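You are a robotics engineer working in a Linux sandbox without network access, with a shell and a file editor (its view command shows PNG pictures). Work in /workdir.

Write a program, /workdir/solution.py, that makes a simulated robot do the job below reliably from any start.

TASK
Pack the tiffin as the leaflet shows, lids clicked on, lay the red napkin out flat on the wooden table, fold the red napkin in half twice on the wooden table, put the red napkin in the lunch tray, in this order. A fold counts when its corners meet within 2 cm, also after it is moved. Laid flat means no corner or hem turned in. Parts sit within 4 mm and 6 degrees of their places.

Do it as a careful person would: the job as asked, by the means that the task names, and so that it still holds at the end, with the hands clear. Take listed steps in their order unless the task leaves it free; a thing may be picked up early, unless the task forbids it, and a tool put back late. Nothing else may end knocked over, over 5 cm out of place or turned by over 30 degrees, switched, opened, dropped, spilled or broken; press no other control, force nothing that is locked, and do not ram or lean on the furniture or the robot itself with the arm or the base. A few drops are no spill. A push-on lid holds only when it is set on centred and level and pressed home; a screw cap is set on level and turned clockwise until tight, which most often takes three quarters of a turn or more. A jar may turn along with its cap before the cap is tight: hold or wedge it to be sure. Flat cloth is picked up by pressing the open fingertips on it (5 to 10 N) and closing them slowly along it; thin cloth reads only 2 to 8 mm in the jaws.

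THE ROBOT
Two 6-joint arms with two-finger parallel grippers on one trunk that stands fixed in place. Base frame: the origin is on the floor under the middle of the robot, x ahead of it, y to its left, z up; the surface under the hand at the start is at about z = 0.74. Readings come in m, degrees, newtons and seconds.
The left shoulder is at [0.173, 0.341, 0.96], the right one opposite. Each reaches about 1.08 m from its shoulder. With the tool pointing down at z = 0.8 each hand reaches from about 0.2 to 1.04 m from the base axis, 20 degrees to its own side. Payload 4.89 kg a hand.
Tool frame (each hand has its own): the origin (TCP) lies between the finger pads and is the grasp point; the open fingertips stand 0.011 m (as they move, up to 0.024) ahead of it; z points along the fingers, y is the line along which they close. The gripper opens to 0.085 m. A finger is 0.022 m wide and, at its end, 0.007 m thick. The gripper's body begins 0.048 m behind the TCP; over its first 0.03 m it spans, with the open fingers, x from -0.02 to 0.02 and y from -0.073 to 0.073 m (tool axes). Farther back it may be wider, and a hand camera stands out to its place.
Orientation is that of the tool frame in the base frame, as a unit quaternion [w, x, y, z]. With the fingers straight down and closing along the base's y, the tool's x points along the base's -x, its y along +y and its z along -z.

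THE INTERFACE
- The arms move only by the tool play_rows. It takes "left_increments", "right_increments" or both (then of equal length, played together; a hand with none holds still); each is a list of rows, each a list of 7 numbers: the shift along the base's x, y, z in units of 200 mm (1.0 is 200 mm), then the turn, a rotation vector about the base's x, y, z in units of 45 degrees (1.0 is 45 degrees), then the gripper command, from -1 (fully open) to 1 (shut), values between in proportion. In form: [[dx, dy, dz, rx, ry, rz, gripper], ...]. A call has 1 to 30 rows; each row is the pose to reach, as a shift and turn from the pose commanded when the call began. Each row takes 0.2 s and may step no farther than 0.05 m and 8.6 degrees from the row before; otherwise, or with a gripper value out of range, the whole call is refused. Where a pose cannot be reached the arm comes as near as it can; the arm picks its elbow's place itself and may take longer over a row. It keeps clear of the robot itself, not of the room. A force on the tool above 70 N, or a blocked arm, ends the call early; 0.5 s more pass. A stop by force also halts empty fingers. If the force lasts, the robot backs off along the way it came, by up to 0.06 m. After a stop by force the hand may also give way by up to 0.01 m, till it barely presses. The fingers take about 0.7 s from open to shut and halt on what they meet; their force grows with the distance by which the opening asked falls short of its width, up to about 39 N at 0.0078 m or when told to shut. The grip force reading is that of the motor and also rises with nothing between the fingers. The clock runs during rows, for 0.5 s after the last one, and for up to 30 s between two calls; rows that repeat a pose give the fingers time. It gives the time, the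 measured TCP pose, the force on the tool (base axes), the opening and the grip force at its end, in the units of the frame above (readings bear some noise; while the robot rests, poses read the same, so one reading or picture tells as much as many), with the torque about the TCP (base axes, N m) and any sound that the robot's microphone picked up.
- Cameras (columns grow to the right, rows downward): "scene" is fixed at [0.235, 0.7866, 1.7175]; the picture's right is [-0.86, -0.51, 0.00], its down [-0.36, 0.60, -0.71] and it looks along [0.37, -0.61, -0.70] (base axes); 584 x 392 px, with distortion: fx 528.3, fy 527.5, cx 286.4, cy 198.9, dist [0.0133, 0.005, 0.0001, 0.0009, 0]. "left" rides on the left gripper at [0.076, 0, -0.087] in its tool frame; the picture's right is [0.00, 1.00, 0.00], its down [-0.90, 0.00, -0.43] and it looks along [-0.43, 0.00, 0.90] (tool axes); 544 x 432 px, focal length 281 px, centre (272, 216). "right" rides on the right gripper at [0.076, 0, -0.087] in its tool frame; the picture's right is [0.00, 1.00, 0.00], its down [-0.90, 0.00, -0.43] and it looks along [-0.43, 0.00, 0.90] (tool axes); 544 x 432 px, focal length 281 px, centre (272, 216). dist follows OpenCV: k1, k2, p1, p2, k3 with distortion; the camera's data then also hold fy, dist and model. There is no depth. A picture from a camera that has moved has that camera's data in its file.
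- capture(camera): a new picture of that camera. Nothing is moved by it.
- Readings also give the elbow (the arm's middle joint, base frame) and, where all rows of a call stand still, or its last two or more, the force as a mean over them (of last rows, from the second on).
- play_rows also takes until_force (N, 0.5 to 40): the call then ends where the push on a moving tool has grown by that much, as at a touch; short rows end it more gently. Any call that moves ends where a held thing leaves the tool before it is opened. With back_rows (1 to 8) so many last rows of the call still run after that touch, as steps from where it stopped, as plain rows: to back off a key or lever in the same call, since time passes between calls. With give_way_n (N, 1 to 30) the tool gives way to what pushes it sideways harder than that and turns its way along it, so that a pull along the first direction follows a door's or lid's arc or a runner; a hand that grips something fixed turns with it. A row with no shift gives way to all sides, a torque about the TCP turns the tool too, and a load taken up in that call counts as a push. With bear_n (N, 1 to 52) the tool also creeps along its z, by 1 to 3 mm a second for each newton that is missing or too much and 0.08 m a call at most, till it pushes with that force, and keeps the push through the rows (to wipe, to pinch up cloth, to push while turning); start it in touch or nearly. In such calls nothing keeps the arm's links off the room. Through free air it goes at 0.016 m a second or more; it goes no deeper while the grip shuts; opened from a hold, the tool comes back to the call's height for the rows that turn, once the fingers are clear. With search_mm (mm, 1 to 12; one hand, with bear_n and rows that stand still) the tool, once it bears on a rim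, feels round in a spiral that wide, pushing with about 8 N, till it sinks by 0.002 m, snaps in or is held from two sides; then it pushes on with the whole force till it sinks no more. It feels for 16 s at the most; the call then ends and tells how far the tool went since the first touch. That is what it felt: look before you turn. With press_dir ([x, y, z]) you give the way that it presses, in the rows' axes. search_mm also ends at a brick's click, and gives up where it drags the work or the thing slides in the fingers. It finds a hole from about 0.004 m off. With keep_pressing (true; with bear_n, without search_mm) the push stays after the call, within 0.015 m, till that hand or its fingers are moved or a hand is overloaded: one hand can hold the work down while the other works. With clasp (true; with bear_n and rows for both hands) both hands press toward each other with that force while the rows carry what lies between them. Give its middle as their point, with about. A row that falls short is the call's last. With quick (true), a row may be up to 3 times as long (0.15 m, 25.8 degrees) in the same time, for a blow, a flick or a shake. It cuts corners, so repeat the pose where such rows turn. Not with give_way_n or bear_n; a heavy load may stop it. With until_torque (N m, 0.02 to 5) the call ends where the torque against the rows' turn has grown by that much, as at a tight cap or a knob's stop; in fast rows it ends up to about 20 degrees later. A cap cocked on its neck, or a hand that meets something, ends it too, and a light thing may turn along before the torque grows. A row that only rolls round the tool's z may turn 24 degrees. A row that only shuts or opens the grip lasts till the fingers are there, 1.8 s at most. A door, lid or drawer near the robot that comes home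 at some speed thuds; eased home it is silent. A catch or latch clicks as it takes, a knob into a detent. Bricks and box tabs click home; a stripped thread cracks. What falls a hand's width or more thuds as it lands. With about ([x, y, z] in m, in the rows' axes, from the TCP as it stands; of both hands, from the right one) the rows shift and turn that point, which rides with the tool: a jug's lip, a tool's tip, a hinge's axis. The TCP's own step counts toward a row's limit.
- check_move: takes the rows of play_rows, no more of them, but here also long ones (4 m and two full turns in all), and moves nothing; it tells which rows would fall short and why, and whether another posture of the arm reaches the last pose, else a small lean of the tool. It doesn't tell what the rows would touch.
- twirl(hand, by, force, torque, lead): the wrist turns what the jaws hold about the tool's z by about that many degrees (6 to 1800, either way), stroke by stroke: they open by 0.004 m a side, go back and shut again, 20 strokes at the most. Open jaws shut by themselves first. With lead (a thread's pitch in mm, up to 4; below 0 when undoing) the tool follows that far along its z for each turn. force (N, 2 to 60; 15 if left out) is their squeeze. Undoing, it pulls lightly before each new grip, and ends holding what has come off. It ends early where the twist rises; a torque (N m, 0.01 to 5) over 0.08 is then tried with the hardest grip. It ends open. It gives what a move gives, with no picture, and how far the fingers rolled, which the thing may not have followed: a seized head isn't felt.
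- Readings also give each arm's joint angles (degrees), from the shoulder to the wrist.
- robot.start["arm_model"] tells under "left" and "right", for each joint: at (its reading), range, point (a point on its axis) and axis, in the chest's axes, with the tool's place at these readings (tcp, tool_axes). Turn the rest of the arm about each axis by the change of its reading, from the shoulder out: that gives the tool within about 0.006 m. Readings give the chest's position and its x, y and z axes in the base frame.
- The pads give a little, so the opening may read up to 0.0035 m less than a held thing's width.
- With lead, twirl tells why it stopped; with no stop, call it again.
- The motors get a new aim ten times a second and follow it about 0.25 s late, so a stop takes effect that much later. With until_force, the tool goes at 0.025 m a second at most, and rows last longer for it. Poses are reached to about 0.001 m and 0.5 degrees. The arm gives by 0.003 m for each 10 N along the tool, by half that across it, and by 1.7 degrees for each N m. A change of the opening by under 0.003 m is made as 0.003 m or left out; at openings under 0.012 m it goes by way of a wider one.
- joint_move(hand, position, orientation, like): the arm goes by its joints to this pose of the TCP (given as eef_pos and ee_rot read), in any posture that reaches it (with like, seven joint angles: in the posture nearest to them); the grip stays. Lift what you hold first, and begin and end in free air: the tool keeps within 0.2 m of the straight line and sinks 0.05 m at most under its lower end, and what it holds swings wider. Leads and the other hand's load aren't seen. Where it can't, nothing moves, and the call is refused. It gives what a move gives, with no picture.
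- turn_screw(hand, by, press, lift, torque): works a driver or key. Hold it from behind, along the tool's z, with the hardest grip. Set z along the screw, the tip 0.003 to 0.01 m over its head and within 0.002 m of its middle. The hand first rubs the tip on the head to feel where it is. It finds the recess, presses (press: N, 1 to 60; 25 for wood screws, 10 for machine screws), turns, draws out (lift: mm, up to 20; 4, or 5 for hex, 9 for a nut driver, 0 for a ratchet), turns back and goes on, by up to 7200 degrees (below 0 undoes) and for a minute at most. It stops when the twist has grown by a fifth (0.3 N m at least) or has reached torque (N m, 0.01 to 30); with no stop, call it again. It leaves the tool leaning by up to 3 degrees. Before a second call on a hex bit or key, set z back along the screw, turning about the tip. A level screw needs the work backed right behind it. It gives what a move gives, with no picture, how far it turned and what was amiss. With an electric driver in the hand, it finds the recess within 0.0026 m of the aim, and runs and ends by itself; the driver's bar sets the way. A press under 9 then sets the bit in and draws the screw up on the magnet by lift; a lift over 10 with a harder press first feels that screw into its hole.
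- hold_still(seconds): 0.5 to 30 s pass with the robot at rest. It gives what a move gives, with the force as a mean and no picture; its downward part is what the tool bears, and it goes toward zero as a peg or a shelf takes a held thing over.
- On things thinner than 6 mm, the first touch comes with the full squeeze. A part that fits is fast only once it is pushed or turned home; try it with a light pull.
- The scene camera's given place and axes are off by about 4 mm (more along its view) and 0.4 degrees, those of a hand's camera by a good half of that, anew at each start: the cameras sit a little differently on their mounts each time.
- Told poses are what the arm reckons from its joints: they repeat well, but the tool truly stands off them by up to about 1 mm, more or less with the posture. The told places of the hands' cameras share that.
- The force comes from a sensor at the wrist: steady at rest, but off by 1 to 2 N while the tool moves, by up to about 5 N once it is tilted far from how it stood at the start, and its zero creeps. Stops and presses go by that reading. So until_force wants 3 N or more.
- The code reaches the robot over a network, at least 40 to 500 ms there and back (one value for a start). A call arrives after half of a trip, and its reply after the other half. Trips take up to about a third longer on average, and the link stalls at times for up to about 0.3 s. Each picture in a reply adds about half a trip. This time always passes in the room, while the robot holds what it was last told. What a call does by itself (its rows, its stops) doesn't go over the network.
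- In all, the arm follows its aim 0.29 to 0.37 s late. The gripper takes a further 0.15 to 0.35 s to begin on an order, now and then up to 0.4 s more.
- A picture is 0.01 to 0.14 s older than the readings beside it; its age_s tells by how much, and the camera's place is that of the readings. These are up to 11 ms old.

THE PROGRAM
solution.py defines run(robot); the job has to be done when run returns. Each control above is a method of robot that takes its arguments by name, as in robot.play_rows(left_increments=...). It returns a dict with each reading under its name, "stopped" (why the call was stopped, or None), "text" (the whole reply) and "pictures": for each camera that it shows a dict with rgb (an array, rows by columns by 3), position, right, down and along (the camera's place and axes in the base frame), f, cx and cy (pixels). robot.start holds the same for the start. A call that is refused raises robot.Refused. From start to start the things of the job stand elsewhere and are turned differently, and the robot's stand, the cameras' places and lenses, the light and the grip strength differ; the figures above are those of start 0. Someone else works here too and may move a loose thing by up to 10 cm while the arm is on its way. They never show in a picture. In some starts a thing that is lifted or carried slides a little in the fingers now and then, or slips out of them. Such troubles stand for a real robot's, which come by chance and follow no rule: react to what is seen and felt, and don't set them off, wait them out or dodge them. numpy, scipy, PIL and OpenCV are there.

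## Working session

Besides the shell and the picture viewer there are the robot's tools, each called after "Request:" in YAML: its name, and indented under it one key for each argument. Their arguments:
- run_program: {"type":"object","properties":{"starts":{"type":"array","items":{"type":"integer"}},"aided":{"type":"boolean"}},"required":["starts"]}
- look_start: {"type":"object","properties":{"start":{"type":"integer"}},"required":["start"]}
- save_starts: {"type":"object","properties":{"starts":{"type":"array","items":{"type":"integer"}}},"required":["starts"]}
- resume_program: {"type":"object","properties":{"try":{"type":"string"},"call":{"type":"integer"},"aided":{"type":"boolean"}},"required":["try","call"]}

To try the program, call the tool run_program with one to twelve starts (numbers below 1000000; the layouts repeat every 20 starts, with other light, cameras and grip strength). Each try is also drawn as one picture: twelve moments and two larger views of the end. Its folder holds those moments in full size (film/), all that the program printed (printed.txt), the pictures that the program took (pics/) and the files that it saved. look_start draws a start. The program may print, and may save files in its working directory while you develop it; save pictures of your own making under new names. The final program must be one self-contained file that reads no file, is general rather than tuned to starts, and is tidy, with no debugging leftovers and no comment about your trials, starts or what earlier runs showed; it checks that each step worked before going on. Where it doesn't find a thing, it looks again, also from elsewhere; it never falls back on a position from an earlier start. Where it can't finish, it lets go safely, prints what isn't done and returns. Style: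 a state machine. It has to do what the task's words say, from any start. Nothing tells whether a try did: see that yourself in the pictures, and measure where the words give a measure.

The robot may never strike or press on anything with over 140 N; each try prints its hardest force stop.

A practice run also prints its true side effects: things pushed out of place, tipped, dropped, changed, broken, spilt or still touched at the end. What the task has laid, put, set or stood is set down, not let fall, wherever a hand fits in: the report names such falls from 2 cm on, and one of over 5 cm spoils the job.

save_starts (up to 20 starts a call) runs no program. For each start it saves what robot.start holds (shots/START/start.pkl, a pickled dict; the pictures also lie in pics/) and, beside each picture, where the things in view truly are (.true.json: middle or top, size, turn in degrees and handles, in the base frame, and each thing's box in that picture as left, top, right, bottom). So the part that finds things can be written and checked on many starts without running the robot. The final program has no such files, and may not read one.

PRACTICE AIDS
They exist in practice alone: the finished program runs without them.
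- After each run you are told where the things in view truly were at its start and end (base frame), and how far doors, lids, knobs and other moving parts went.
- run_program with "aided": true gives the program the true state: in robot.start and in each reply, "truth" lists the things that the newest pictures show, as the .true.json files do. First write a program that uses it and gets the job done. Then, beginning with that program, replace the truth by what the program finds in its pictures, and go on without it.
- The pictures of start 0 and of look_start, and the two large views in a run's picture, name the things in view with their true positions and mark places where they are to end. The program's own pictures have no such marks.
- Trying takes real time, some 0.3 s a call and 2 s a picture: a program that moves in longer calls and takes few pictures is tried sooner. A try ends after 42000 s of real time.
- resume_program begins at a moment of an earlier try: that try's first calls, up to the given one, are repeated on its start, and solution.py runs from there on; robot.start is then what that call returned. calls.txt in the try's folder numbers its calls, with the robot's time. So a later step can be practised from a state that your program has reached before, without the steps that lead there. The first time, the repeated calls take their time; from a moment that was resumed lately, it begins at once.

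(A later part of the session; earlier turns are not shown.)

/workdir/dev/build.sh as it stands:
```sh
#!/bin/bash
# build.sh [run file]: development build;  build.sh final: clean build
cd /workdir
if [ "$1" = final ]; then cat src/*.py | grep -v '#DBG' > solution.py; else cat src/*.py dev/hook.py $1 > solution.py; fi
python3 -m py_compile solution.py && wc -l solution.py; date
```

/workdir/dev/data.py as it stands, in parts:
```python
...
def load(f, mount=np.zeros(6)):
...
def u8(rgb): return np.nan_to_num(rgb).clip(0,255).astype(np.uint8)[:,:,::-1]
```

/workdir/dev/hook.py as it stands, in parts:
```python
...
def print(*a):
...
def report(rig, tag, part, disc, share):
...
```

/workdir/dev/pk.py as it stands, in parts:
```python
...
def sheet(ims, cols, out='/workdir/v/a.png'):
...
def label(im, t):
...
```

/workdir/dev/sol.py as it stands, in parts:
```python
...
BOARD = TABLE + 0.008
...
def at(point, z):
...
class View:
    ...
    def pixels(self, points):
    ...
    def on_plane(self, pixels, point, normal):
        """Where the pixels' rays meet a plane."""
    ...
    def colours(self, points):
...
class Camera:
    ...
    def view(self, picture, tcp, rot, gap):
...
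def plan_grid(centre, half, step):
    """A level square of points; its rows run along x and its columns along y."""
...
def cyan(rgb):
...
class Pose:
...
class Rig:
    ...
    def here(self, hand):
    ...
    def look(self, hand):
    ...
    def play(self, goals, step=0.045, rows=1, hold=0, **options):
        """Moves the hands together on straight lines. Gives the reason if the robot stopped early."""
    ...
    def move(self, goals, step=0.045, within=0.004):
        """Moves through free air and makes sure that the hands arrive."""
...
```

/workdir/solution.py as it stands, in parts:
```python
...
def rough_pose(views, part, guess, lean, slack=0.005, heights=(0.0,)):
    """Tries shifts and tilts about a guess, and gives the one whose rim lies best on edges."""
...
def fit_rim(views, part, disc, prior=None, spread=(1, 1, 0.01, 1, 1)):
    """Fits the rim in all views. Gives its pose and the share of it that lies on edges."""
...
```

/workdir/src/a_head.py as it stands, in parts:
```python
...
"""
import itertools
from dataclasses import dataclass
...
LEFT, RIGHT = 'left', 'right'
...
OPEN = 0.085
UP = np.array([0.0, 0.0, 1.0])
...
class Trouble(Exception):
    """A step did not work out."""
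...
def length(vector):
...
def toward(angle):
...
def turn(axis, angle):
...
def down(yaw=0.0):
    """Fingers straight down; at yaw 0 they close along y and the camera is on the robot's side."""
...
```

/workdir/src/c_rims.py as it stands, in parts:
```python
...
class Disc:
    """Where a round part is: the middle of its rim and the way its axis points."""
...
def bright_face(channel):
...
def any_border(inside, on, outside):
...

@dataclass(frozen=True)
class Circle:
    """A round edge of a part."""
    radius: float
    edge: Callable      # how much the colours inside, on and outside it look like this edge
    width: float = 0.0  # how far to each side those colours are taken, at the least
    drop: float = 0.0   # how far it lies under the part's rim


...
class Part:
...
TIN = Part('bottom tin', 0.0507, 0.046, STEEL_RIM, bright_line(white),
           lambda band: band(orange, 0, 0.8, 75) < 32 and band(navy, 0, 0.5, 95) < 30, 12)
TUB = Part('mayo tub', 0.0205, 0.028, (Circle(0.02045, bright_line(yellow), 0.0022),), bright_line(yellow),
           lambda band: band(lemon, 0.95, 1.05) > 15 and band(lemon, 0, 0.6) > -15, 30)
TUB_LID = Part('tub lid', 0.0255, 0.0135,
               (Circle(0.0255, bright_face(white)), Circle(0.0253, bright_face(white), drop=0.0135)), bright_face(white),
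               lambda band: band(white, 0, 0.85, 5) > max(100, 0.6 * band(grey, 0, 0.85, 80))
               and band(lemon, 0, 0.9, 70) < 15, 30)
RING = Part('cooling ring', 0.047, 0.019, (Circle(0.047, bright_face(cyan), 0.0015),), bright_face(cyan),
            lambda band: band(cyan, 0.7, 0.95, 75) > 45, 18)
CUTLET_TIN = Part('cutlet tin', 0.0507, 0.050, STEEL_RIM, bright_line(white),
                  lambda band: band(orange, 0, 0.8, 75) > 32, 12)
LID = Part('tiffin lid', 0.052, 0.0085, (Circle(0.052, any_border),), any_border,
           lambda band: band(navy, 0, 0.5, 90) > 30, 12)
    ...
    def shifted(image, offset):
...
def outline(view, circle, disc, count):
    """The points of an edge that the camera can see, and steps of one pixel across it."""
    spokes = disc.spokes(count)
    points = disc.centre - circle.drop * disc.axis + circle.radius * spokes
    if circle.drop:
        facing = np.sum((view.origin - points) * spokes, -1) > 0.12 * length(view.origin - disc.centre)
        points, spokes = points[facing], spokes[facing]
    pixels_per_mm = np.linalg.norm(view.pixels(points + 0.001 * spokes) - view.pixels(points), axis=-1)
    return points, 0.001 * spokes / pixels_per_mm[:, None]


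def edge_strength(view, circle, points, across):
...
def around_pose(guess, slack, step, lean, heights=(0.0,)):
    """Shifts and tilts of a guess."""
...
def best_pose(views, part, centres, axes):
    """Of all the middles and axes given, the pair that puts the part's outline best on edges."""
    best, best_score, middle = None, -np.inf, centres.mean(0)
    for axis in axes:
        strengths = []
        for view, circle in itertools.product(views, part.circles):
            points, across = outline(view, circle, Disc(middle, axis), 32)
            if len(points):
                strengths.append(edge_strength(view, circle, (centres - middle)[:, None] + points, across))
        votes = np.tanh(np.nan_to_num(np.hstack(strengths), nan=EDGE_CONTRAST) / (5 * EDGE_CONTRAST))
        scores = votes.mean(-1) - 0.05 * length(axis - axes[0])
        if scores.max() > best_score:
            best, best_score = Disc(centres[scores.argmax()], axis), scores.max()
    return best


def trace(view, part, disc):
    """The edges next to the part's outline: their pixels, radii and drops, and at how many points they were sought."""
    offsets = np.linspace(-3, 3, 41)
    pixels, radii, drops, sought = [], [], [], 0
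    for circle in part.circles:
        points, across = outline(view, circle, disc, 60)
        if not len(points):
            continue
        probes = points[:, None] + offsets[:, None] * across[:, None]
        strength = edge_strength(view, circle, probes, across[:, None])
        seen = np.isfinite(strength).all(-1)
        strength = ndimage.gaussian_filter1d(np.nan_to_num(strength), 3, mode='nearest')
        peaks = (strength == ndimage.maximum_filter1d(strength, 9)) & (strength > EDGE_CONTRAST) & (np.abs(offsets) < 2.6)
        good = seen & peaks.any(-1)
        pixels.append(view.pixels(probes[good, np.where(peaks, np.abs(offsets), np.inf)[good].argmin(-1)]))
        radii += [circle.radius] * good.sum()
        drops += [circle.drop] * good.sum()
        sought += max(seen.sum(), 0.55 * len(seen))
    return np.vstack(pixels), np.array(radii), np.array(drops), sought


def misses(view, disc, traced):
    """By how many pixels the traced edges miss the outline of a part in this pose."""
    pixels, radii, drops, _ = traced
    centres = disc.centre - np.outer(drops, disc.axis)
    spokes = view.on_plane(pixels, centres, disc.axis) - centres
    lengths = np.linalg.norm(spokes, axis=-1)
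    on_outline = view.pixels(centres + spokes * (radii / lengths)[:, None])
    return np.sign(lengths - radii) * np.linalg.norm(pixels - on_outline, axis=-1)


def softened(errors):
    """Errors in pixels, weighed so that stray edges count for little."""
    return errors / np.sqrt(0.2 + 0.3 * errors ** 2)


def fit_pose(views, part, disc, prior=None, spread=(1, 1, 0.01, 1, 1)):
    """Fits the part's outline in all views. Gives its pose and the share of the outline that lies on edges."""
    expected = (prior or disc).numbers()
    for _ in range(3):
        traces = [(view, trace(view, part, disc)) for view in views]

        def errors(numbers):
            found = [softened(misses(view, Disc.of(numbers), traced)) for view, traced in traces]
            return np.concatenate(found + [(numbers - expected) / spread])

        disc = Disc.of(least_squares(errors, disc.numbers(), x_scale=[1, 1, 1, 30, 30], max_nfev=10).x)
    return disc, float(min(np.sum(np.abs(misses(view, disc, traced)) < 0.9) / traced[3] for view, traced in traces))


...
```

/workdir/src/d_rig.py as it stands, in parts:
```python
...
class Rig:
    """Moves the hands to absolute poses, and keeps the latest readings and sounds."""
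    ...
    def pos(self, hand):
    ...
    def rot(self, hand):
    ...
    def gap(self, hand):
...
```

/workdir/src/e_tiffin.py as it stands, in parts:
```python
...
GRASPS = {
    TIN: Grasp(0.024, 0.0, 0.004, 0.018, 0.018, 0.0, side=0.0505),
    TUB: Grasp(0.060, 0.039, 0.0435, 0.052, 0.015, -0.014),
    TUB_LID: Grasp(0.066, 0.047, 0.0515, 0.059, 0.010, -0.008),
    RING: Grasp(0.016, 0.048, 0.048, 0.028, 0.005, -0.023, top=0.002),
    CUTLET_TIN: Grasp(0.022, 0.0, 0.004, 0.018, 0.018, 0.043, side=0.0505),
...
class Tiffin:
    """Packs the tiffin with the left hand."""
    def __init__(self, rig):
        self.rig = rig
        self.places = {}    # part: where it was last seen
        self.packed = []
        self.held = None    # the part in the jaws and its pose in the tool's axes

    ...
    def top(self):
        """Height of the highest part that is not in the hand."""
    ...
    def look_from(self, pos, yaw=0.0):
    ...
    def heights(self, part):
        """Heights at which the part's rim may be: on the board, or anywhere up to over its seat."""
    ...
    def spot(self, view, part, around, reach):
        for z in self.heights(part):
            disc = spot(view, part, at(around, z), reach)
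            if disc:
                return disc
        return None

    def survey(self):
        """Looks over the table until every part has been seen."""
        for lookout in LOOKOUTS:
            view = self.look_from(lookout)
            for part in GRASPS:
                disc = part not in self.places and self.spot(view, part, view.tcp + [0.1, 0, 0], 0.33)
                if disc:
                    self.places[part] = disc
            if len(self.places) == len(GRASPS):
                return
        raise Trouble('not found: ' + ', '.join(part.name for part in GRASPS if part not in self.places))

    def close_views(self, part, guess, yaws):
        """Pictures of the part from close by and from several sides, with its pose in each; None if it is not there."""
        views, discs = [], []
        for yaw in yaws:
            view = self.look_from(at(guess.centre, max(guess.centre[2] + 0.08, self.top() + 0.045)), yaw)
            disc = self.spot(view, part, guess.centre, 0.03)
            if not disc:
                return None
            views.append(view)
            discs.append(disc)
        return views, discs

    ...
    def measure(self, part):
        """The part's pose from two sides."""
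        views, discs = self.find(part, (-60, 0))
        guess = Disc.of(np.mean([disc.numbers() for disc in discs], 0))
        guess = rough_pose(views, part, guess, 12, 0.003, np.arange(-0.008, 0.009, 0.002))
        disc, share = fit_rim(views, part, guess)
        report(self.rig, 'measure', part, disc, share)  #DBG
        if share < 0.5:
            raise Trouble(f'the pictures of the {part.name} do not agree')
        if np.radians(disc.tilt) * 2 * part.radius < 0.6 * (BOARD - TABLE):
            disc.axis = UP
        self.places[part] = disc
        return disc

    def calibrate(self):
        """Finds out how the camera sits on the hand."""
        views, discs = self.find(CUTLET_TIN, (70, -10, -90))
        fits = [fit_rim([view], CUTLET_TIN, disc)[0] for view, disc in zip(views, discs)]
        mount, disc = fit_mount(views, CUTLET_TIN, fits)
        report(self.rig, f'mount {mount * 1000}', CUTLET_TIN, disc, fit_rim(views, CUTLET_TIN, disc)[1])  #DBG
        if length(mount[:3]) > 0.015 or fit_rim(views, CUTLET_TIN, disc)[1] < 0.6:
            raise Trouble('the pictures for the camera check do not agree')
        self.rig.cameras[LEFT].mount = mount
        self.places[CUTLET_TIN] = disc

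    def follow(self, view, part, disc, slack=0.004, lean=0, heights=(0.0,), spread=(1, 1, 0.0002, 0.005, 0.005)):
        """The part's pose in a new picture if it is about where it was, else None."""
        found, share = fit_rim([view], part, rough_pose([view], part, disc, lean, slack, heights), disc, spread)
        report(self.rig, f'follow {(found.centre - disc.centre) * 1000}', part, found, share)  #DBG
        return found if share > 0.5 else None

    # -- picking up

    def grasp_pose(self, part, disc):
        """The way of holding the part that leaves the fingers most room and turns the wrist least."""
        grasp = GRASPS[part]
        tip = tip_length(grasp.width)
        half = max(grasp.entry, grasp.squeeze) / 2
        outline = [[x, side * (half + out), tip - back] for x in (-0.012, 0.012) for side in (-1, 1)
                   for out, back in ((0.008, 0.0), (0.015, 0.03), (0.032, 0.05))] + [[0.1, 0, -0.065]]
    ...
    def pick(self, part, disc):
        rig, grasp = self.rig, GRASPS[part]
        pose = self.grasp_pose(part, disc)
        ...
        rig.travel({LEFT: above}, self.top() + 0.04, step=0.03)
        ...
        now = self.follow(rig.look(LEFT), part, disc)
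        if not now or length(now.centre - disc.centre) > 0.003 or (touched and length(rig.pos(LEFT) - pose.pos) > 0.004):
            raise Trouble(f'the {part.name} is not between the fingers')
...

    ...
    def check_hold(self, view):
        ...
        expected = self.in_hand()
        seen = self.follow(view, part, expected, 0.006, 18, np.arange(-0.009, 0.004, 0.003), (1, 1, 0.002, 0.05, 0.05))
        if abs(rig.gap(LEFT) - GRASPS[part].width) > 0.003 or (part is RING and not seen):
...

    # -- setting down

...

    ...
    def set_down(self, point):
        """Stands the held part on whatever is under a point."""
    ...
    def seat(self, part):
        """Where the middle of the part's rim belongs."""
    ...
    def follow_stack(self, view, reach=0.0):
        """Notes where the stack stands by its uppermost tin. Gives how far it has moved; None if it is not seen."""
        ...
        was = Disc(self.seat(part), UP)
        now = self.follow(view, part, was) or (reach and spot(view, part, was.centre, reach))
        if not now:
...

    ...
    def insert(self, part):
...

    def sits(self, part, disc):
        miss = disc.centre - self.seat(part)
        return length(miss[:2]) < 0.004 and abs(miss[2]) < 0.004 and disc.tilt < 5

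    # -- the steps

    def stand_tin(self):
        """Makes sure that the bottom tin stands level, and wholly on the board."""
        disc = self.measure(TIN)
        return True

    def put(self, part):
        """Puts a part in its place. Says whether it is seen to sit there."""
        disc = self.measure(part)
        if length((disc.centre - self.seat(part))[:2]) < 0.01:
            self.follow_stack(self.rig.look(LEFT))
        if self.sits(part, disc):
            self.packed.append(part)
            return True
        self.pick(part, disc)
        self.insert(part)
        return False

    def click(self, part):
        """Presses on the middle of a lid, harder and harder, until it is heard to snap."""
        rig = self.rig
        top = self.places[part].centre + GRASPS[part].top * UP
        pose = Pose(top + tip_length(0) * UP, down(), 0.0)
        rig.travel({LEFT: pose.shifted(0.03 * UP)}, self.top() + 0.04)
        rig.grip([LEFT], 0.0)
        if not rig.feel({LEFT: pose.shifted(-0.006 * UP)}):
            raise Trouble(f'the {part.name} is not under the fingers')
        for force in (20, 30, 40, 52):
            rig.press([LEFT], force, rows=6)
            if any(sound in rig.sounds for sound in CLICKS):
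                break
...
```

View /workdir/start0/pics/000_scene.png

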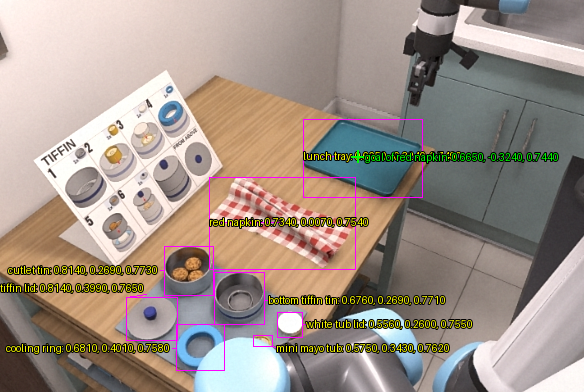

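```bash
cd /workdir && cat start0/pics/000_scene.true.json 2>/dev/null | head -50; ls shots/0 shots/0/pics; python3 -c "
import json
d=json.load(open('shots/0/pics/000_scene.true.json'))
print(json.dumps(d)[:5000])"; cat dev/t3.py dev/t1.py
```

```text
shots/0:
pics
start.pkl

shots/0/pics:
000_left.json
000_left.png
000_left.true.json
000_right.json
000_right.png
000_right.true.json
000_scene.json
000_scene.png
000_scene.true.json
{"time_s": 0.0, "things": [{"name": "bottom tiffin tin", "centre": [0.676, 0.269, 0.771], "size": [0.104, 0.104, 0.046], "yaw": -90.0, "tilt": 0, "foot_top_z": [0.748, 0.794], "box": [214, 272, 264, 324]}, {"name": "mini mayo tub", "centre": [0.575, 0.343, 0.762], "size": [0.044, 0.044, 0.028], "yaw": 104.0, "tilt": 0, "foot_top_z": [0.748, 0.776], "box": [253, 335, 272, 346]}, {"name": "cooling ring", "centre": [0.681, 0.401, 0.758], "size": [0.094, 0.094, 0.021], "yaw": -90.0, "tilt": 0, "foot_top_z": [0.748, 0.769], "box": [176, 324, 224, 370]}, {"name": "cutlet tin", "centre": [0.814, 0.269, 0.773], "size": [0.104, 0.104, 0.05], "yaw": -90.0, "tilt": 0, "foot_top_z": [0.748, 0.798], "box": [164, 246, 213, 295]}, {"name": "white tub lid", "centre": [0.556, 0.26, 0.755], "size": [0.052, 0.052, 0.014], "yaw": -48.0, "tilt": 0, "foot_top_z": [0.748, 0.761], "box": [277, 312, 302, 337]}, {"name": "tiffin lid", "centre": [0.814, 0.399, 0.765], "size": [0.104, 0.104, 0.034], "yaw": -90.0, "tilt": 0, "foot_top_z": [0.748, 0.782], "box": [126, 297, 177, 340]}, {"name": "red napkin", "centre": [0.734, 0.007, 0.754], "corners": [[0.573, 0.087, 0.742], [0.569, -0.078, 0.741], [0.894, -0.089, 0.744], [0.901, 0.091, 0.741]], "top_z": 0.791, "own_corners": [[0.901, 0.091, 0.741], [0.894, -0.089, 0.744], [0.569, -0.078, 0.741], [0.573, 0.087, 0.742]], "lies_open":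 0.4, "box": [209, 177, 355, 269]}, {"name": "wooden table", "top": [0.892, 0.005, 0.74], "size": [0.94, 0.773], "yaw": -90.0}, {"name": "lunch tray", "top": [0.665, -0.324, 0.744], "size": [0.237, 0.262], "yaw": -89.0}, {"name": "lunch tray", "centre": [0.665, -0.324, 0.749], "size": [0.245, 0.27, 0.018], "yaw": -89.0, "tilt": 0, "foot_top_z": [0.74, 0.758], "box": [303, 119, 422, 197]}]}
from data import *
import dataclasses
np.set_printoptions(precision=1,suppress=True,linewidth=200)
rng=np.random.default_rng(0)
W=bright_face(white); neg=lambda f:(lambda a,b,c:f(c,b,a))
soft=lambda f:(lambda a,b,c:np.maximum(f(a,b,c),0.4*any_border(a,b,c)))
blue=lambda c:c[...,2]
var={'bottom tiffin tin':[STEEL_RIM,(Circle(0.0506,bright_line(white),0.0022),),(Circle(0.0518,soft(W)),Circle(0.0494,soft(neg(W))))],
'mini mayo tub':[TUB.circles],
'white tub lid':[TUB_LID.circles,TUB_LID.circles[:1],(Circle(0.0255,soft(W)),Circle(0.0253,soft(W),drop=0.0135))],
'cooling ring':[RING.circles,(Circle(0.0468,soft(bright_face(cyan))),),(RING.circles[0],Circle(0.0282,neg(bright_face(blue))))],
'tiffin lid':[LID.circles]}
var['cutlet tin']=var['bottom tiffin tin']
H={'bottom tiffin tin':.023,'mini mayo tub':.014,'white tub lid':.0068,'cooling ring':.0088,'cutlet tin':.025,'tiffin lid':-.0085}
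res={}
files=sorted(glob.glob(f'../runs/{sys.argv[1]}*/cap_*.pkl'))
for f in files:
    if int(f[-7:-4])>44: continue
    last=pickle.load(open(sorted(glob.glob(f[:-11]+'cap_*'))[-1],'rb'))
    if not last['mount'].any(): continue
    v=load(f); v.remount(last['mount'])
    for n,vs in var.items():
        t=v.truth.get(n)
        if not t or t['tilt']>1: continue
        c=np.array(t['centre'])+H[n]*UP
        if length((c-v.tcp)[:2])>0.06: continue
        tin=v.truth.get('bottom tiffin tin'); intin=tin and n!='bottom tiffin tin' and length((c-tin['centre'])[:2])<0.02
        wl=v.truth.get('white tub lid')
        if n=='mini mayo tub' and wl and length((c-wl['centre'])[:2])<0.04: continue
        key=(n,'near' if v.tcp[2]-c[2]<0.06 else 'hover','in' if intin else 'out')
        g=Disc(c+at(rng.uniform(-.002,.002,2),0),UP)
        for i,ci in enumerate(vs):
            p=dataclasses.replace(NAMES[n],circles=ci)
            d,sh=fit_pose([v],p,best_pose([v],p,*around_pose(g,0.004,0.0007,0)),g,(1,1,0.002,.05,.05))
            res.setdefault(key+(i,),[]).append([*(d.centre-c)*1000,d.tilt,sh*10])
for k in sorted(res):
    r=np.array(res[k]); print(k,len(r),'mean',r.mean(0),'sd',r.std(0)[:3],'maxtilt %.1f minshare %.2f'%(r[:,3].max(),r[:,4].min()/10))
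from data import *
import time, sol
for d in sorted(glob.glob('../runs/020*')):
    v=load(d+'/cap_surveyL.pkl'); out=d[-2:]
    for n,p in NAMES.items():
        t=time.time(); sol.DEBUG.clear()
        r=spot(v,p,np.array([0.62,0.27,BOARD+p.height]),0.33)
        c=np.array(v.truth[n]['centre'])
        good=[s for x,s,ok in sol.DEBUG if ok and length((x.centre-c)[:2])<0.02]; bad=[s for x,s,ok in sol.DEBUG if ok and length((x.centre-c)[:2])>=0.02]
        out+=' | %s %s %.2f/%.2f'%(n[:4],'NONE' if r is None else '%4.0f'%(1000*length((r.centre-c)[:2])),max(good+[0]),max(bad+[0]))
    print(out,'%.1f'%(time.time()-t))
```

```bash
cd /workdir && python3 - <<'E'
import json,glob
for s in range(20):
    T={}
    for c in ('scene','left','right'):
        for t in json.load(open(f'shots/{s}/pics/000_{c}.true.json'))['things']:
            T.setdefault(t['name']+('T' if 'top' in t else ''),t)
    tb=T['wooden tableT']['top']
    o=f"{s:2d} tb {tb[0]:.3f},{tb[1]:.3f}"
    for n in ('bottom tiffin tin','mini mayo tub','white tub lid','cooling ring','cutlet tin','tiffin lid','lunch tray','red napkin'):
        t=T.get(n)
        o+=' | '+n[:3]+(f" {1000*(t['centre'][0]-tb[0]):4.0f},{1000*(t['centre'][1]-tb[1]):4.0f} t{t.get('tilt','')}" if t else ' ---')
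    print(o)
E
```

```text
 0 tb 0.892,0.005 | bot -216, 264 t0 | min -317, 338 t0 | whi -336, 255 t0 | coo -211, 396 t0 | cut  -78, 264 t0 | tif  -78, 394 t0 | lun -227,-329 t0 | red -158,   2 t
 1 tb 0.793,-0.145 | bot -217, 264 t0 | min -347, 363 t0 | whi -322, 258 t0 | coo -212, 396 t0 | cut  -79, 264 t0 | tif  -79, 394 t0 | lun -202,-328 t0 | red -159,   2 tTraceback (most recent call last):
  File "<stdin>", line 7, in <module>
KeyError: 'wooden tableT'
```

```bash
cd /workdir && python3 - <<'E'
import json,glob
for s in range(20):
    T={}
    for c in ('scene','left','right'):
        for t in json.load(open(f'shots/{s}/pics/000_{c}.true.json'))['things']:
            T.setdefault(t['name']+('T' if 'top' in t else ''),t)
    if 'red napkin' not in T: print(s, list(T)); continue
    tb=T['red napkin']['centre']
    o=f"{s:2d} nap {tb[0]:.3f},{tb[1]:.3f}"
    for n in ('bottom tiffin tin','mini mayo tub','white tub lid','cooling ring','cutlet tin','tiffin lid','lunch tray'):
        t=T.get(n)
        o+='|'+n[:3]+(f" {1000*(t['centre'][0]-tb[0]):4.0f},{1000*(t['centre'][1]-tb[1]):4.0f} t{t.get('tilt','')}" if t else ' ---')
    print(o)
E
```

```text
 0 nap 0.734,0.007|bot  -58, 262 t0|min -159, 336 t0|whi -178, 253 t0|coo  -53, 394 t0|cut   80, 262 t0|tif   80, 392 t0|lun  -69,-331 t0
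 1 nap 0.634,-0.143|bot  -58, 262 t0|min -188, 361 t0|whi -163, 256 t0|coo  -53, 394 t0|cut   80, 262 t0|tif   80, 392 t0|lun  -43,-330 t0
 2 nap 0.684,-0.093|bot  -58, 262 t0|min -145, 442 t0|whi -192, 357 t0|coo  -53, 394 t0|cut   80, 262 t0|tif   80, 392 t0|lun  -43,-330 t0
 3 nap 0.634,-0.093|bot  -58, 262 t0|min -174, 196 t21|whi -191, 316 t0|coo  -53, 394 t0|cut   80, 262 t0|tif   80, 392 t0|lun  -43,-330 t0
 4 nap 0.784,-0.093|bot  -60, 261 t0|min -175, 419 t0|whi -187, 190 t10|coo  -52, 393 t0|cut   78, 259 t0|tif   80, 389 t0|lun ---
 5 nap 0.784,0.007|bot  -58, 270 t0|min -203, 417 t18|whi -192, 300 t0|coo  -53, 402 t0|cut   80, 270 t0|tif   80, 400 t0|lun  -43,-330 t0
 6 nap 0.684,-0.043|bot  -58, 262 t0|min -177, 345 t0|whi -177, 192 t12|coo  -53, 394 t0|cut   80, 262 t0|tif   80, 392 t0|lun  -43,-330 t0
 7 nap 0.684,-0.093|bot  -61, 270 t0|min -165, 313 t0|whi -160, 192 t11|coo  -56, 402 t0|cut   77, 270 t0|tif   77, 400 t0|lun  -65,-334 t0
 8 nap 0.684,-0.093|bot  -58, 262 t0|min -204, 399 t17|whi -173, 183 t10|coo  -53, 394 t0|cut   80, 262 t0|tif   80, 392 t0|lun  -43,-330 t0
 9 nap 0.584,0.057|bot  -58, 262 t0|min -159, 344 t0|whi -195, 200 t10|coo  -53, 394 t0|cut   80, 262 t0|tif   80, 392 t0|lun  -43,-330 t0
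10 nap 0.734,0.007|bot -127, 170 t6|min -205, 440 t19|whi -159, 279 t0|coo  -55, 398 t0|cut   79, 267 t0|tif   78, 397 t0|lun  -43,-330 t0
11 nap 0.634,-0.043|bot  -57, 260 t0|min -162, 415 t0|whi -196, 295 t18|coo  -59, 392 t0|cut   81, 267 t0|tif   74, 397 t0|lun  -43,-330 t0
12 nap 0.684,0.057|bot  -58, 262 t0|min -202, 351 t19|whi -158, 276 t0|coo  -53, 394 t0|cut   80, 262 t0|tif   80, 392 t0|lun  -43,-330 t0
13 nap 0.634,-0.043|bot  -58, 262 t0|min -202, 360 t19|whi -170, 218 t0|coo  -53, 394 t0|cut   80, 262 t0|tif   80, 392 t0|lun  -57,-330 t0
14 nap 0.734,0.007|bot  -58, 262 t0|min -185, 445 t0|whi -152, 318 t0|coo  -53, 394 t0|cut   80, 262 t0|tif   80, 392 t0|lun  -43,-330 t0
15 nap 0.634,-0.093|bot  -58, 262 t0|min -196, 191 t16|whi -156, 427 t0|coo  -53, 394 t0|cut   80, 262 t0|tif   80, 392 t0|lun  -43,-330 t0
16 nap 0.734,-0.093|bot -135, 219 t0|min -191, 428 t0|whi -178, 343 t0|coo  -53, 394 t0|cut   80, 262 t0|tif   80, 392 t0|lun  -43,-330 t0
17 nap 0.734,0.007|bot  -58, 262 t0|min -174, 354 t0|whi -168, 252 t0|coo  -53, 394 t0|cut   80, 262 t0|tif   80, 392 t0|lun  -43,-330 t0
18 nap 0.684,-0.043|bot  -59, 257 t0|min -183, 345 t0|whi -196, 205 t11|coo  -52, 389 t0|cut   79, 255 t0|tif   81, 385 t0|lun  -43,-330 t0
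19 nap 0.634,-0.093|bot  -58, 262 t0|min -185, 414 t0|whi -190, 203 t11|coo  -53, 394 t0|cut   80, 262 t0|tif   80, 392 t0|lun  -43,-330 t0
```

```bash
cd /workdir && ls runs/ | tr '\n' ' '; python3 dev/pk.py 2 1.2 runs/020_start30/cap_surveyL.pkl runs/020_start36/cap_surveyL.pkl; grep -h "" runs/021_start30/printed.txt runs/021_start36/printed.txt 2>/dev/null| head -30
```

```text
002_start0 003_start0 004_start0 005_start0 006_start0 007_start0 008_start0 009_start0 010_start0 011_start0 012_start0 013_start0 014_start0 015_start0 016_start0 017_start0 018_start0 019_start0 020_start23 020_start24 020_start25 020_start26 020_start28 020_start29 020_start30 020_start31 020_start32 020_start35 020_start36 020_start39 021_start0 021_start23 021_start24 021_start28 021_start31 021_start35 
```

View /workdir/v/a.png

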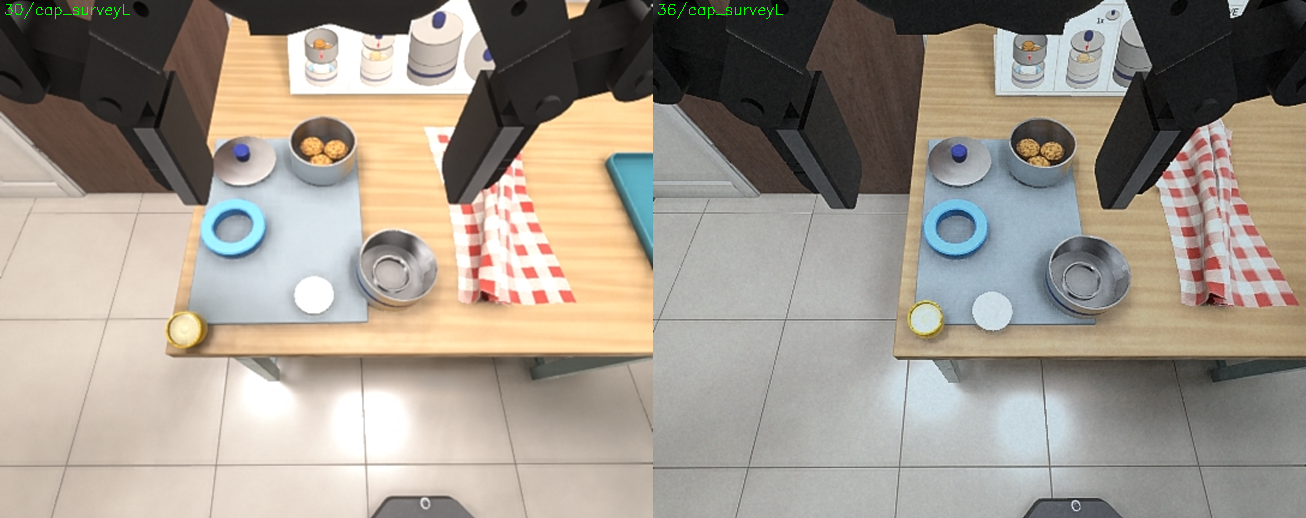

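```bash
cd /workdir && python3 - <<'E'
import re
p='src/c_rims.py'; s=open(p).read()
s=s.replace("""TUB_LID = Part('tub lid', 0.0255, 0.0135,
               (Circle(0.0255, bright_face(white)), Circle(0.0253, bright_face(white), drop=0.0135)), bright_face(white),
""","""TUB_LID = Part('tub lid', 0.0255, 0.0135, (Circle(0.0254, bright_face(white)),), bright_face(white),
""")
s=s.replace("""RING = Part('cooling ring', 0.047, 0.019, (Circle(0.047, bright_face(cyan), 0.0015),), bright_face(cyan),""",
"""RING = Part('cooling ring', 0.047, 0.019, (Circle(0.0468, ring_border),), bright_face(cyan),""")
s=s.replace('''@dataclass(frozen=True)
class Circle:''','''def ring_border(inside, on, outside):
    """The ring's edge, also where the tin's wall mirrors its colour."""
    return np.maximum(cyan(inside) - cyan(outside), 0.4 * any_border(inside, on, outside))


@dataclass(frozen=True)
class Circle:''')
# no circle lies under the rim any more
s=s.replace("""    drop: float = 0.0   # how far it lies under the part's rim
""","")
s=s.replace('''    """The points of an edge that the camera can see, and steps of one pixel across it."""
    spokes = disc.spokes(count)
    points = disc.centre - circle.drop * disc.axis + circle.radius * spokes
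    if circle.drop:
        facing = np.sum((view.origin - points) * spokes, -1) > 0.12 * length(view.origin - disc.centre)
        points, spokes = points[facing], spokes[facing]
''','''    """Points on an edge, and steps of one pixel across it."""
    spokes = disc.spokes(count)
    points = disc.centre + circle.radius * spokes
''')
s=s.replace('''            if len(points):
                strengths.append(edge_strength(view, circle, (centres - middle)[:, None] + points, across))
''','''            strengths.append(edge_strength(view, circle, (centres - middle)[:, None] + points, across))
''')
s=s.replace('their pixels, radii and drops, and at how many','their pixels and radii, and at how many')
s=s.replace("pixels, radii, drops, sought = [], [], [], 0","pixels, radii, sought = [], [], 0")
s=s.replace("""        if not len(points):
            continue
""","")
s=s.replace("""        drops += [circle.drop] * good.sum()
""","")
s=s.replace("return np.vstack(pixels), np.array(radii), np.array(drops), sought","return np.vstack(pixels), np.array(radii), sought")
s=s.replace('''    pixels, radii, drops, _ = traced
    centres = disc.centre - np.outer(drops, disc.axis)
    spokes = view.on_plane(pixels, centres, disc.axis) - centres
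    lengths = np.linalg.norm(spokes, axis=-1)
    on_outline = view.pixels(centres + spokes * (radii / lengths)[:, None])
''','''    pixels, radii, _ = traced
    spokes = view.on_plane(pixels, disc.centre, disc.axis) - disc.centre
    lengths = np.linalg.norm(spokes, axis=-1)
    on_outline = view.pixels(disc.centre + spokes * (radii / lengths)[:, None])
''')
s=s.replace('''def softened(errors):''','''def agreement(views, part, disc):
    """The share of the part's outline that lies on edges, in the view where that is least."""
    traces = [(view, trace(view, part, disc)) for view in views]
    return float(min(np.sum(np.abs(misses(view, disc, traced)) < 0.9) / traced[2] for view, traced in traces))


def softened(errors):''')
s=s.replace('''    return disc, float(min(np.sum(np.abs(misses(view, disc, traced)) < 0.9) / traced[3] for view, traced in traces))
''','''    return disc, agreement(views, part, disc)
''')
s=s.replace("Gives its pose and the share of the outline that lies on edges.","Gives its pose and how well the views agree with it.")
open(p,'w').write(s)
E
cat > dev/t4.py <<'E'
from data import *
ims=[]
for d in sorted(glob.glob('../runs/020*')):
    v=load(d+'/cap_surveyL.pkl')
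    g=plan_grid(at([0.66,0.25],BOARD),0.36,0.004); c=np.nan_to_num(v.colours(g))
    r,gr,b=np.moveaxis(c,-1,0)
    m=((b>1.04*r)&(b<1.35*r)&(gr>r)&(r>60)).astype(np.uint8)
    m=cv2.morphologyEx(m,cv2.MORPH_OPEN,np.ones((2,2),np.uint8))
    n,lab,st,_=cv2.connectedComponentsWithStats(cv2.dilate(m,np.ones((5,5),np.uint8))); k=1+st[1:,4].argmax()
    pts=np.argwhere((lab==k)&(m>0))[:,::-1].astype(np.float32); rect=cv2.minAreaRect(pts); print(d[-2:],np.array(rect[1])*4,rect[2])
    im=np.ascontiguousarray(u8(c)); im[m>0]=im[m>0]*0.6+np.array([0,100,0]); cv2.polylines(im,[cv2.boxPoints(rect).astype(np.int32)],1,(0,0,255))
    ims.append(label(cv2.resize(im[::-1,::-1],None,fx=1.6,fy=1.6),d[-2:]))
sheet(ims,4)
E
cd dev && python3 t4.py
```

```text
23 [336. 232.] 90.0
24 [320. 240.] 90.0
25 [336. 232.] 90.0
26 [235.99996948 315.99993896] 0.0
28 [319.99993896 235.99996948] 90.0
29 [316. 236.] 90.0
30 [312. 240.] 90.0
31 [325.11123657 239.88989258] 87.0643310546875
32 [316. 236.] 90.0
35 [315.99993896 235.99996948] 90.0
36 [320. 236.] 90.0
39 [235.99996948 319.99993896] 0.0
```

View /workdir/v/a.png

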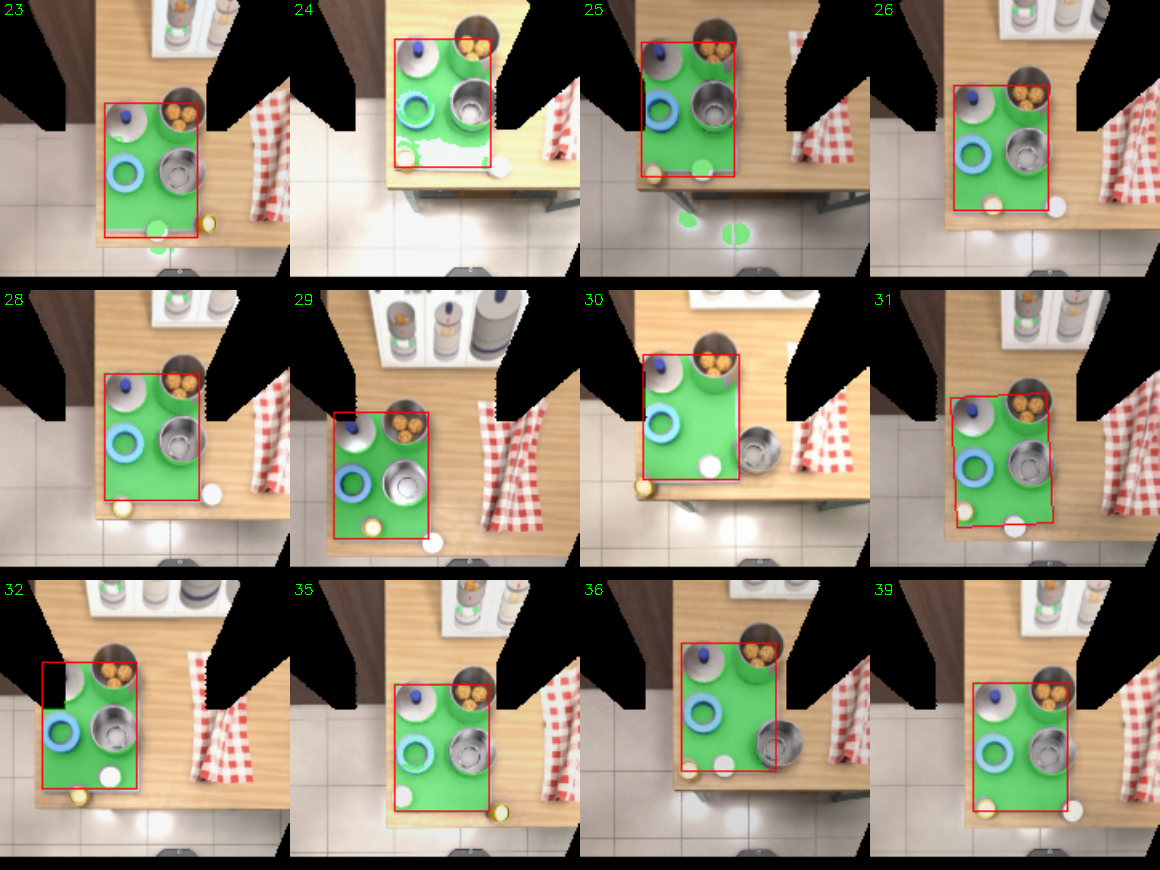

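```bash
cd /workdir && python3 - <<'E'
p='src/b_view.py'; s=open(p).read()
s+='''def patch_corners(grid, mask):
    """The corners of the rectangle round the largest patch of a plan mask; None if there is none."""
    mask = ndimage.binary_opening(mask, np.ones((2, 2)))
    labels, count = ndimage.label(ndimage.binary_dilation(mask))
    if not count:
        return None
    largest = mask & (labels == np.bincount(labels[mask]).argmax())
    return cv2.boxPoints(cv2.minAreaRect(grid[largest][:, :2].astype(np.float32))).astype(float)


def depth_inside(corners, point):
    """How far a point lies inside an outline; below zero outside it."""
    return cv2.pointPolygonTest(np.float32(corners)[:, :2].copy(), (float(point[0]), float(point[1])), True)


'''
open(p,'w').write(s)

p='src/e_tiffin.py'; s=open(p).read()
s=s.replace('''        for z in self.heights(part):
            disc = spot(view, part, at(around, z), reach)
            if disc:
                return disc
        return None
''','''        found = []
        for z in self.heights(part):
            found.append(spot(view, part, at(around, z), reach))
            if found[-1][1] > 0.75:
                break
        return max(found, key=lambda fit: fit[1])[0]
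''')
s=s.replace('''        self.held = None    # the part''','''        self.board = None   # its corners
        self.held = None    # the part''')
s=s.replace('''            if len(self.places) == len(GRASPS):
                return
''','''            if len(self.places) == len(GRASPS):
                return self.find_board()
''')
s=s.replace('''    def close_views(self, part, guess, yaws):''','''    def find_board(self):
        middle = np.mean([disc.centre for disc in self.places.values()], 0)
        grid = plan_grid(at(middle, BOARD), 0.3, 0.004)
        r, g, b = np.moveaxis(self.look_from(at(middle, 1.08)).colours(grid), -1, 0)
        self.board = patch_corners(grid, (b > 1.04 * r) & (b < 1.35 * r) & (g > r) & (r > 60))
        if self.board is None:
            raise Trouble('the board under the parts is not to be seen')

    def close_views(self, part, guess, yaws):''')
s=s.replace('''            view = self.look_from(at(guess.centre, max(guess.centre[2] + 0.08, self.top() + 0.045)), yaw)
''','''            # The hand stands past the part, so that the camera looks down into the tin.
            past = guess.centre + 0.03 * toward(yaw)
            view = self.look_from(at(past, max(past[2] + 0.08, self.top() + 0.045)), yaw)
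''')
s=s.replace('''        guess = rough_pose(views, part, guess, 12, 0.003, np.arange(-0.008, 0.009, 0.002))
        disc, share = fit_rim(views, part, guess)
''','''        tries = around_pose(guess, 0.003, 0.001, 12, np.arange(-0.008, 0.009, 0.002))
        disc, share = fit_pose(views, part, best_pose(views, part, *tries))
''')
s=s.replace("fit_rim([view], CUTLET_TIN, disc)[0]","fit_pose([view], CUTLET_TIN, disc)[0]")
s=s.replace("fit_rim(views, CUTLET_TIN, disc)[1] < 0.6","agreement(views, CUTLET_TIN, disc) < 0.45").replace("fit_rim(views, CUTLET_TIN, disc)[1]","agreement(views, CUTLET_TIN, disc)")
s=s.replace("        if share < 0.5:\n            raise Trouble(f'the pictures","        if share < 0.45:\n            raise Trouble(f'the pictures")
a=s.index("    def follow(self"); b=s.index("    # -- picking up")
s=s[:a]+'''    def follow(self, view, part, disc):
        """The part's pose in a new picture if it stands about where it did, else None."""
        guess = best_pose([view], part, *around_pose(disc, 0.004, 0.0007, 0))
        found, share = fit_pose([view], part, guess, disc, (1, 1, 0.0005, 0.005, 0.005))
        report(self.rig, f'follow {(found.centre - disc.centre) * 1000}', part, found, share)  #DBG
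        return found if share > 0.4 else None

'''+s[b:]
s=s.replace("length(now.centre - disc.centre) > 0.003 or","length((now.centre - disc.centre)[:2]) > 0.003 or")
a=s.index("        seen = self.follow(view, part, expected"); b=s.index("    # -- setting down")
s=s[:a]+'''        across, closing, along = rig.rot(LEFT).as_matrix().T
        centres = [expected.centre + x * across + z * along
                   for x in np.arange(-0.008, 0.0081, 0.001) for z in np.arange(-0.002, 0.0121, 0.002)]
        axes = [turn(closing, angle).apply(expected.axis) for angle in sorted(range(-24, 25, 4), key=abs)]
        guess = best_pose([view], part, np.array(centres), axes)
        seen, share = fit_pose([view], part, guess, spread=(1, 1, 0.002, 0.02, 0.02))
        _, share_unmoved = fit_pose([view], part, expected, spread=(0.0003, 0.0003, 0.0005, 0.005, 0.005))
        report(rig, f'hold {(seen.centre - expected.centre) * 1000} unmoved {share_unmoved:.2f}', part, seen, share)  #DBG
        if abs(rig.gap(LEFT) - GRASPS[part].width) > 0.003 or (part is RING and share < 0.4):
            self.held = None
            raise Trouble(f'the {part.name} slipped out of the fingers')
        if share > max(0.45, share_unmoved + 0.2):
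            back = rig.rot(LEFT).inv()
            self.held = part, Disc(back.apply(seen.centre - rig.pos(LEFT)), back.apply(seen.axis))
            print('SLID', part.name, (seen.centre - expected.centre) * 1000, round(seen.tilt, 1))  #DBG

'''+s[b:]
s=s.replace("(reach and spot(view, part, was.centre, reach))","(reach and spot(view, part, was.centre, reach)[0])")
a=s.index("    def sits(self"); b=s.index("    def click(self")
s=s[:a]+'''    def sits(self, part, disc):
        miss = disc.centre - self.seat(part)
        return length(miss[:2]) < 0.004 and abs(miss[2]) < 0.004 and disc.tilt < 6

    # -- the steps

    def stand_tin(self):
        """Says whether the bottom tin stands level and well on the board; moves it to such a place if not."""
        disc = self.measure(TIN)

        def room(point):
            gaps = [length((point - place.centre)[:2]) - part.radius - TIN.radius
                    for part, place in self.places.items() if part is not TIN and part not in self.packed]
            return min(min(gaps), depth_inside(self.board, point) - 0.035)

        best = max(plan_grid(at(self.board.mean(0), BOARD), 0.13, 0.005).reshape(-1, 3), key=room)
        if disc.tilt < 2 and (depth_inside(self.board, disc.centre) > 0.035 or room(best) < 0.012):
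            return True
        self.pick(TIN, disc)
        self.set_down(best)
        return False

    def put(self, part, afresh=False):
        """Says whether a part is seen to sit in its place; puts it there if not."""
        disc = self.measure(part)
        if length((disc.centre - self.seat(part))[:2]) < 0.01 and part is not LID:
            self.follow_stack(self.rig.look(LEFT))
        if self.sits(part, disc) and not afresh:
            return True
        self.pick(part, disc)
        self.rig.sounds = ''
        self.insert(part)
        return False

'''+s[b:]
open(p,'w').write(s)
E
cat > src/z_run.py <<'E'
# ---------------------------------------------------------------- the state machine

class State(enum.Enum):
    SURVEY = 'find the parts'
    CALIBRATE = 'check the camera'
    STAND_TIN = 'stand the bottom tin level'
    PUT_PART = 'pack the tiffin'
    CLICK_LID = 'click the lids on'
    DONE = 'done'


class Job:
    """One method for each state; it does that step, checks it and names the next state."""
    PACKING_ORDER = (TUB, TUB_LID, RING, CUTLET_TIN, LID)

    def __init__(self, robot):
        self.rig = Rig(robot)
        self.tiffin = Tiffin(self.rig)

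    def part(self):
        return self.PACKING_ORDER[len(self.tiffin.packed)]

    def part_done(self):
        self.tiffin.packed.append(self.part())
        return State.DONE if LID in self.tiffin.packed else State.PUT_PART

    def survey(self):
        self.rig.move({RIGHT: Pose(np.array([0.5, -0.35, 1.05]), down(), OPEN)})
        self.tiffin.survey()
        return State.CALIBRATE

    def calibrate(self):
        self.tiffin.calibrate()
        return State.STAND_TIN

    def stand_tin(self):
        return State.PUT_PART if self.tiffin.stand_tin() else State.STAND_TIN

    def put_part(self):
        if not self.tiffin.put(self.part()):
            return State.PUT_PART
        return State.CLICK_LID if self.part() in (TUB_LID, LID) else self.part_done()

    def click_lid(self):
        if self.tiffin.click(self.part()):
            return self.part_done()
        self.tiffin.put(self.part(), afresh=True)
        return State.PUT_PART

    def let_go(self):
        if self.tiffin.held:
            self.tiffin.set_down(self.tiffin.places[self.tiffin.held[0]].centre)
        self.rig.play({LEFT: self.rig.here(LEFT).shifted(0.05 * UP)}, step=0.01)


def run(robot):
    job, state, visits = Job(robot), State.SURVEY, collections.Counter()
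    while state is not State.DONE:
        step = state, len(job.tiffin.packed)
        visits[step] += 1
        if visits[step] > 6:
            return print('Not done:', state.value)
        print(' STATE', state.name, len(job.tiffin.packed), job.rig.readings['time_s'])  #DBG
        try:
            state = getattr(job, state.name.lower())()
        except (Trouble, robot.Refused) as trouble:
            print(f'{state.value}: {trouble}')
            job.let_go()
    print('DONE', job.rig.readings['time_s'])


E
sed -i 's/^import itertools/import collections\nimport enum\nimport itertools/' src/a_head.py; dev/build.sh
```

```text
974 solution.py
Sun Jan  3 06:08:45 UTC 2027
```

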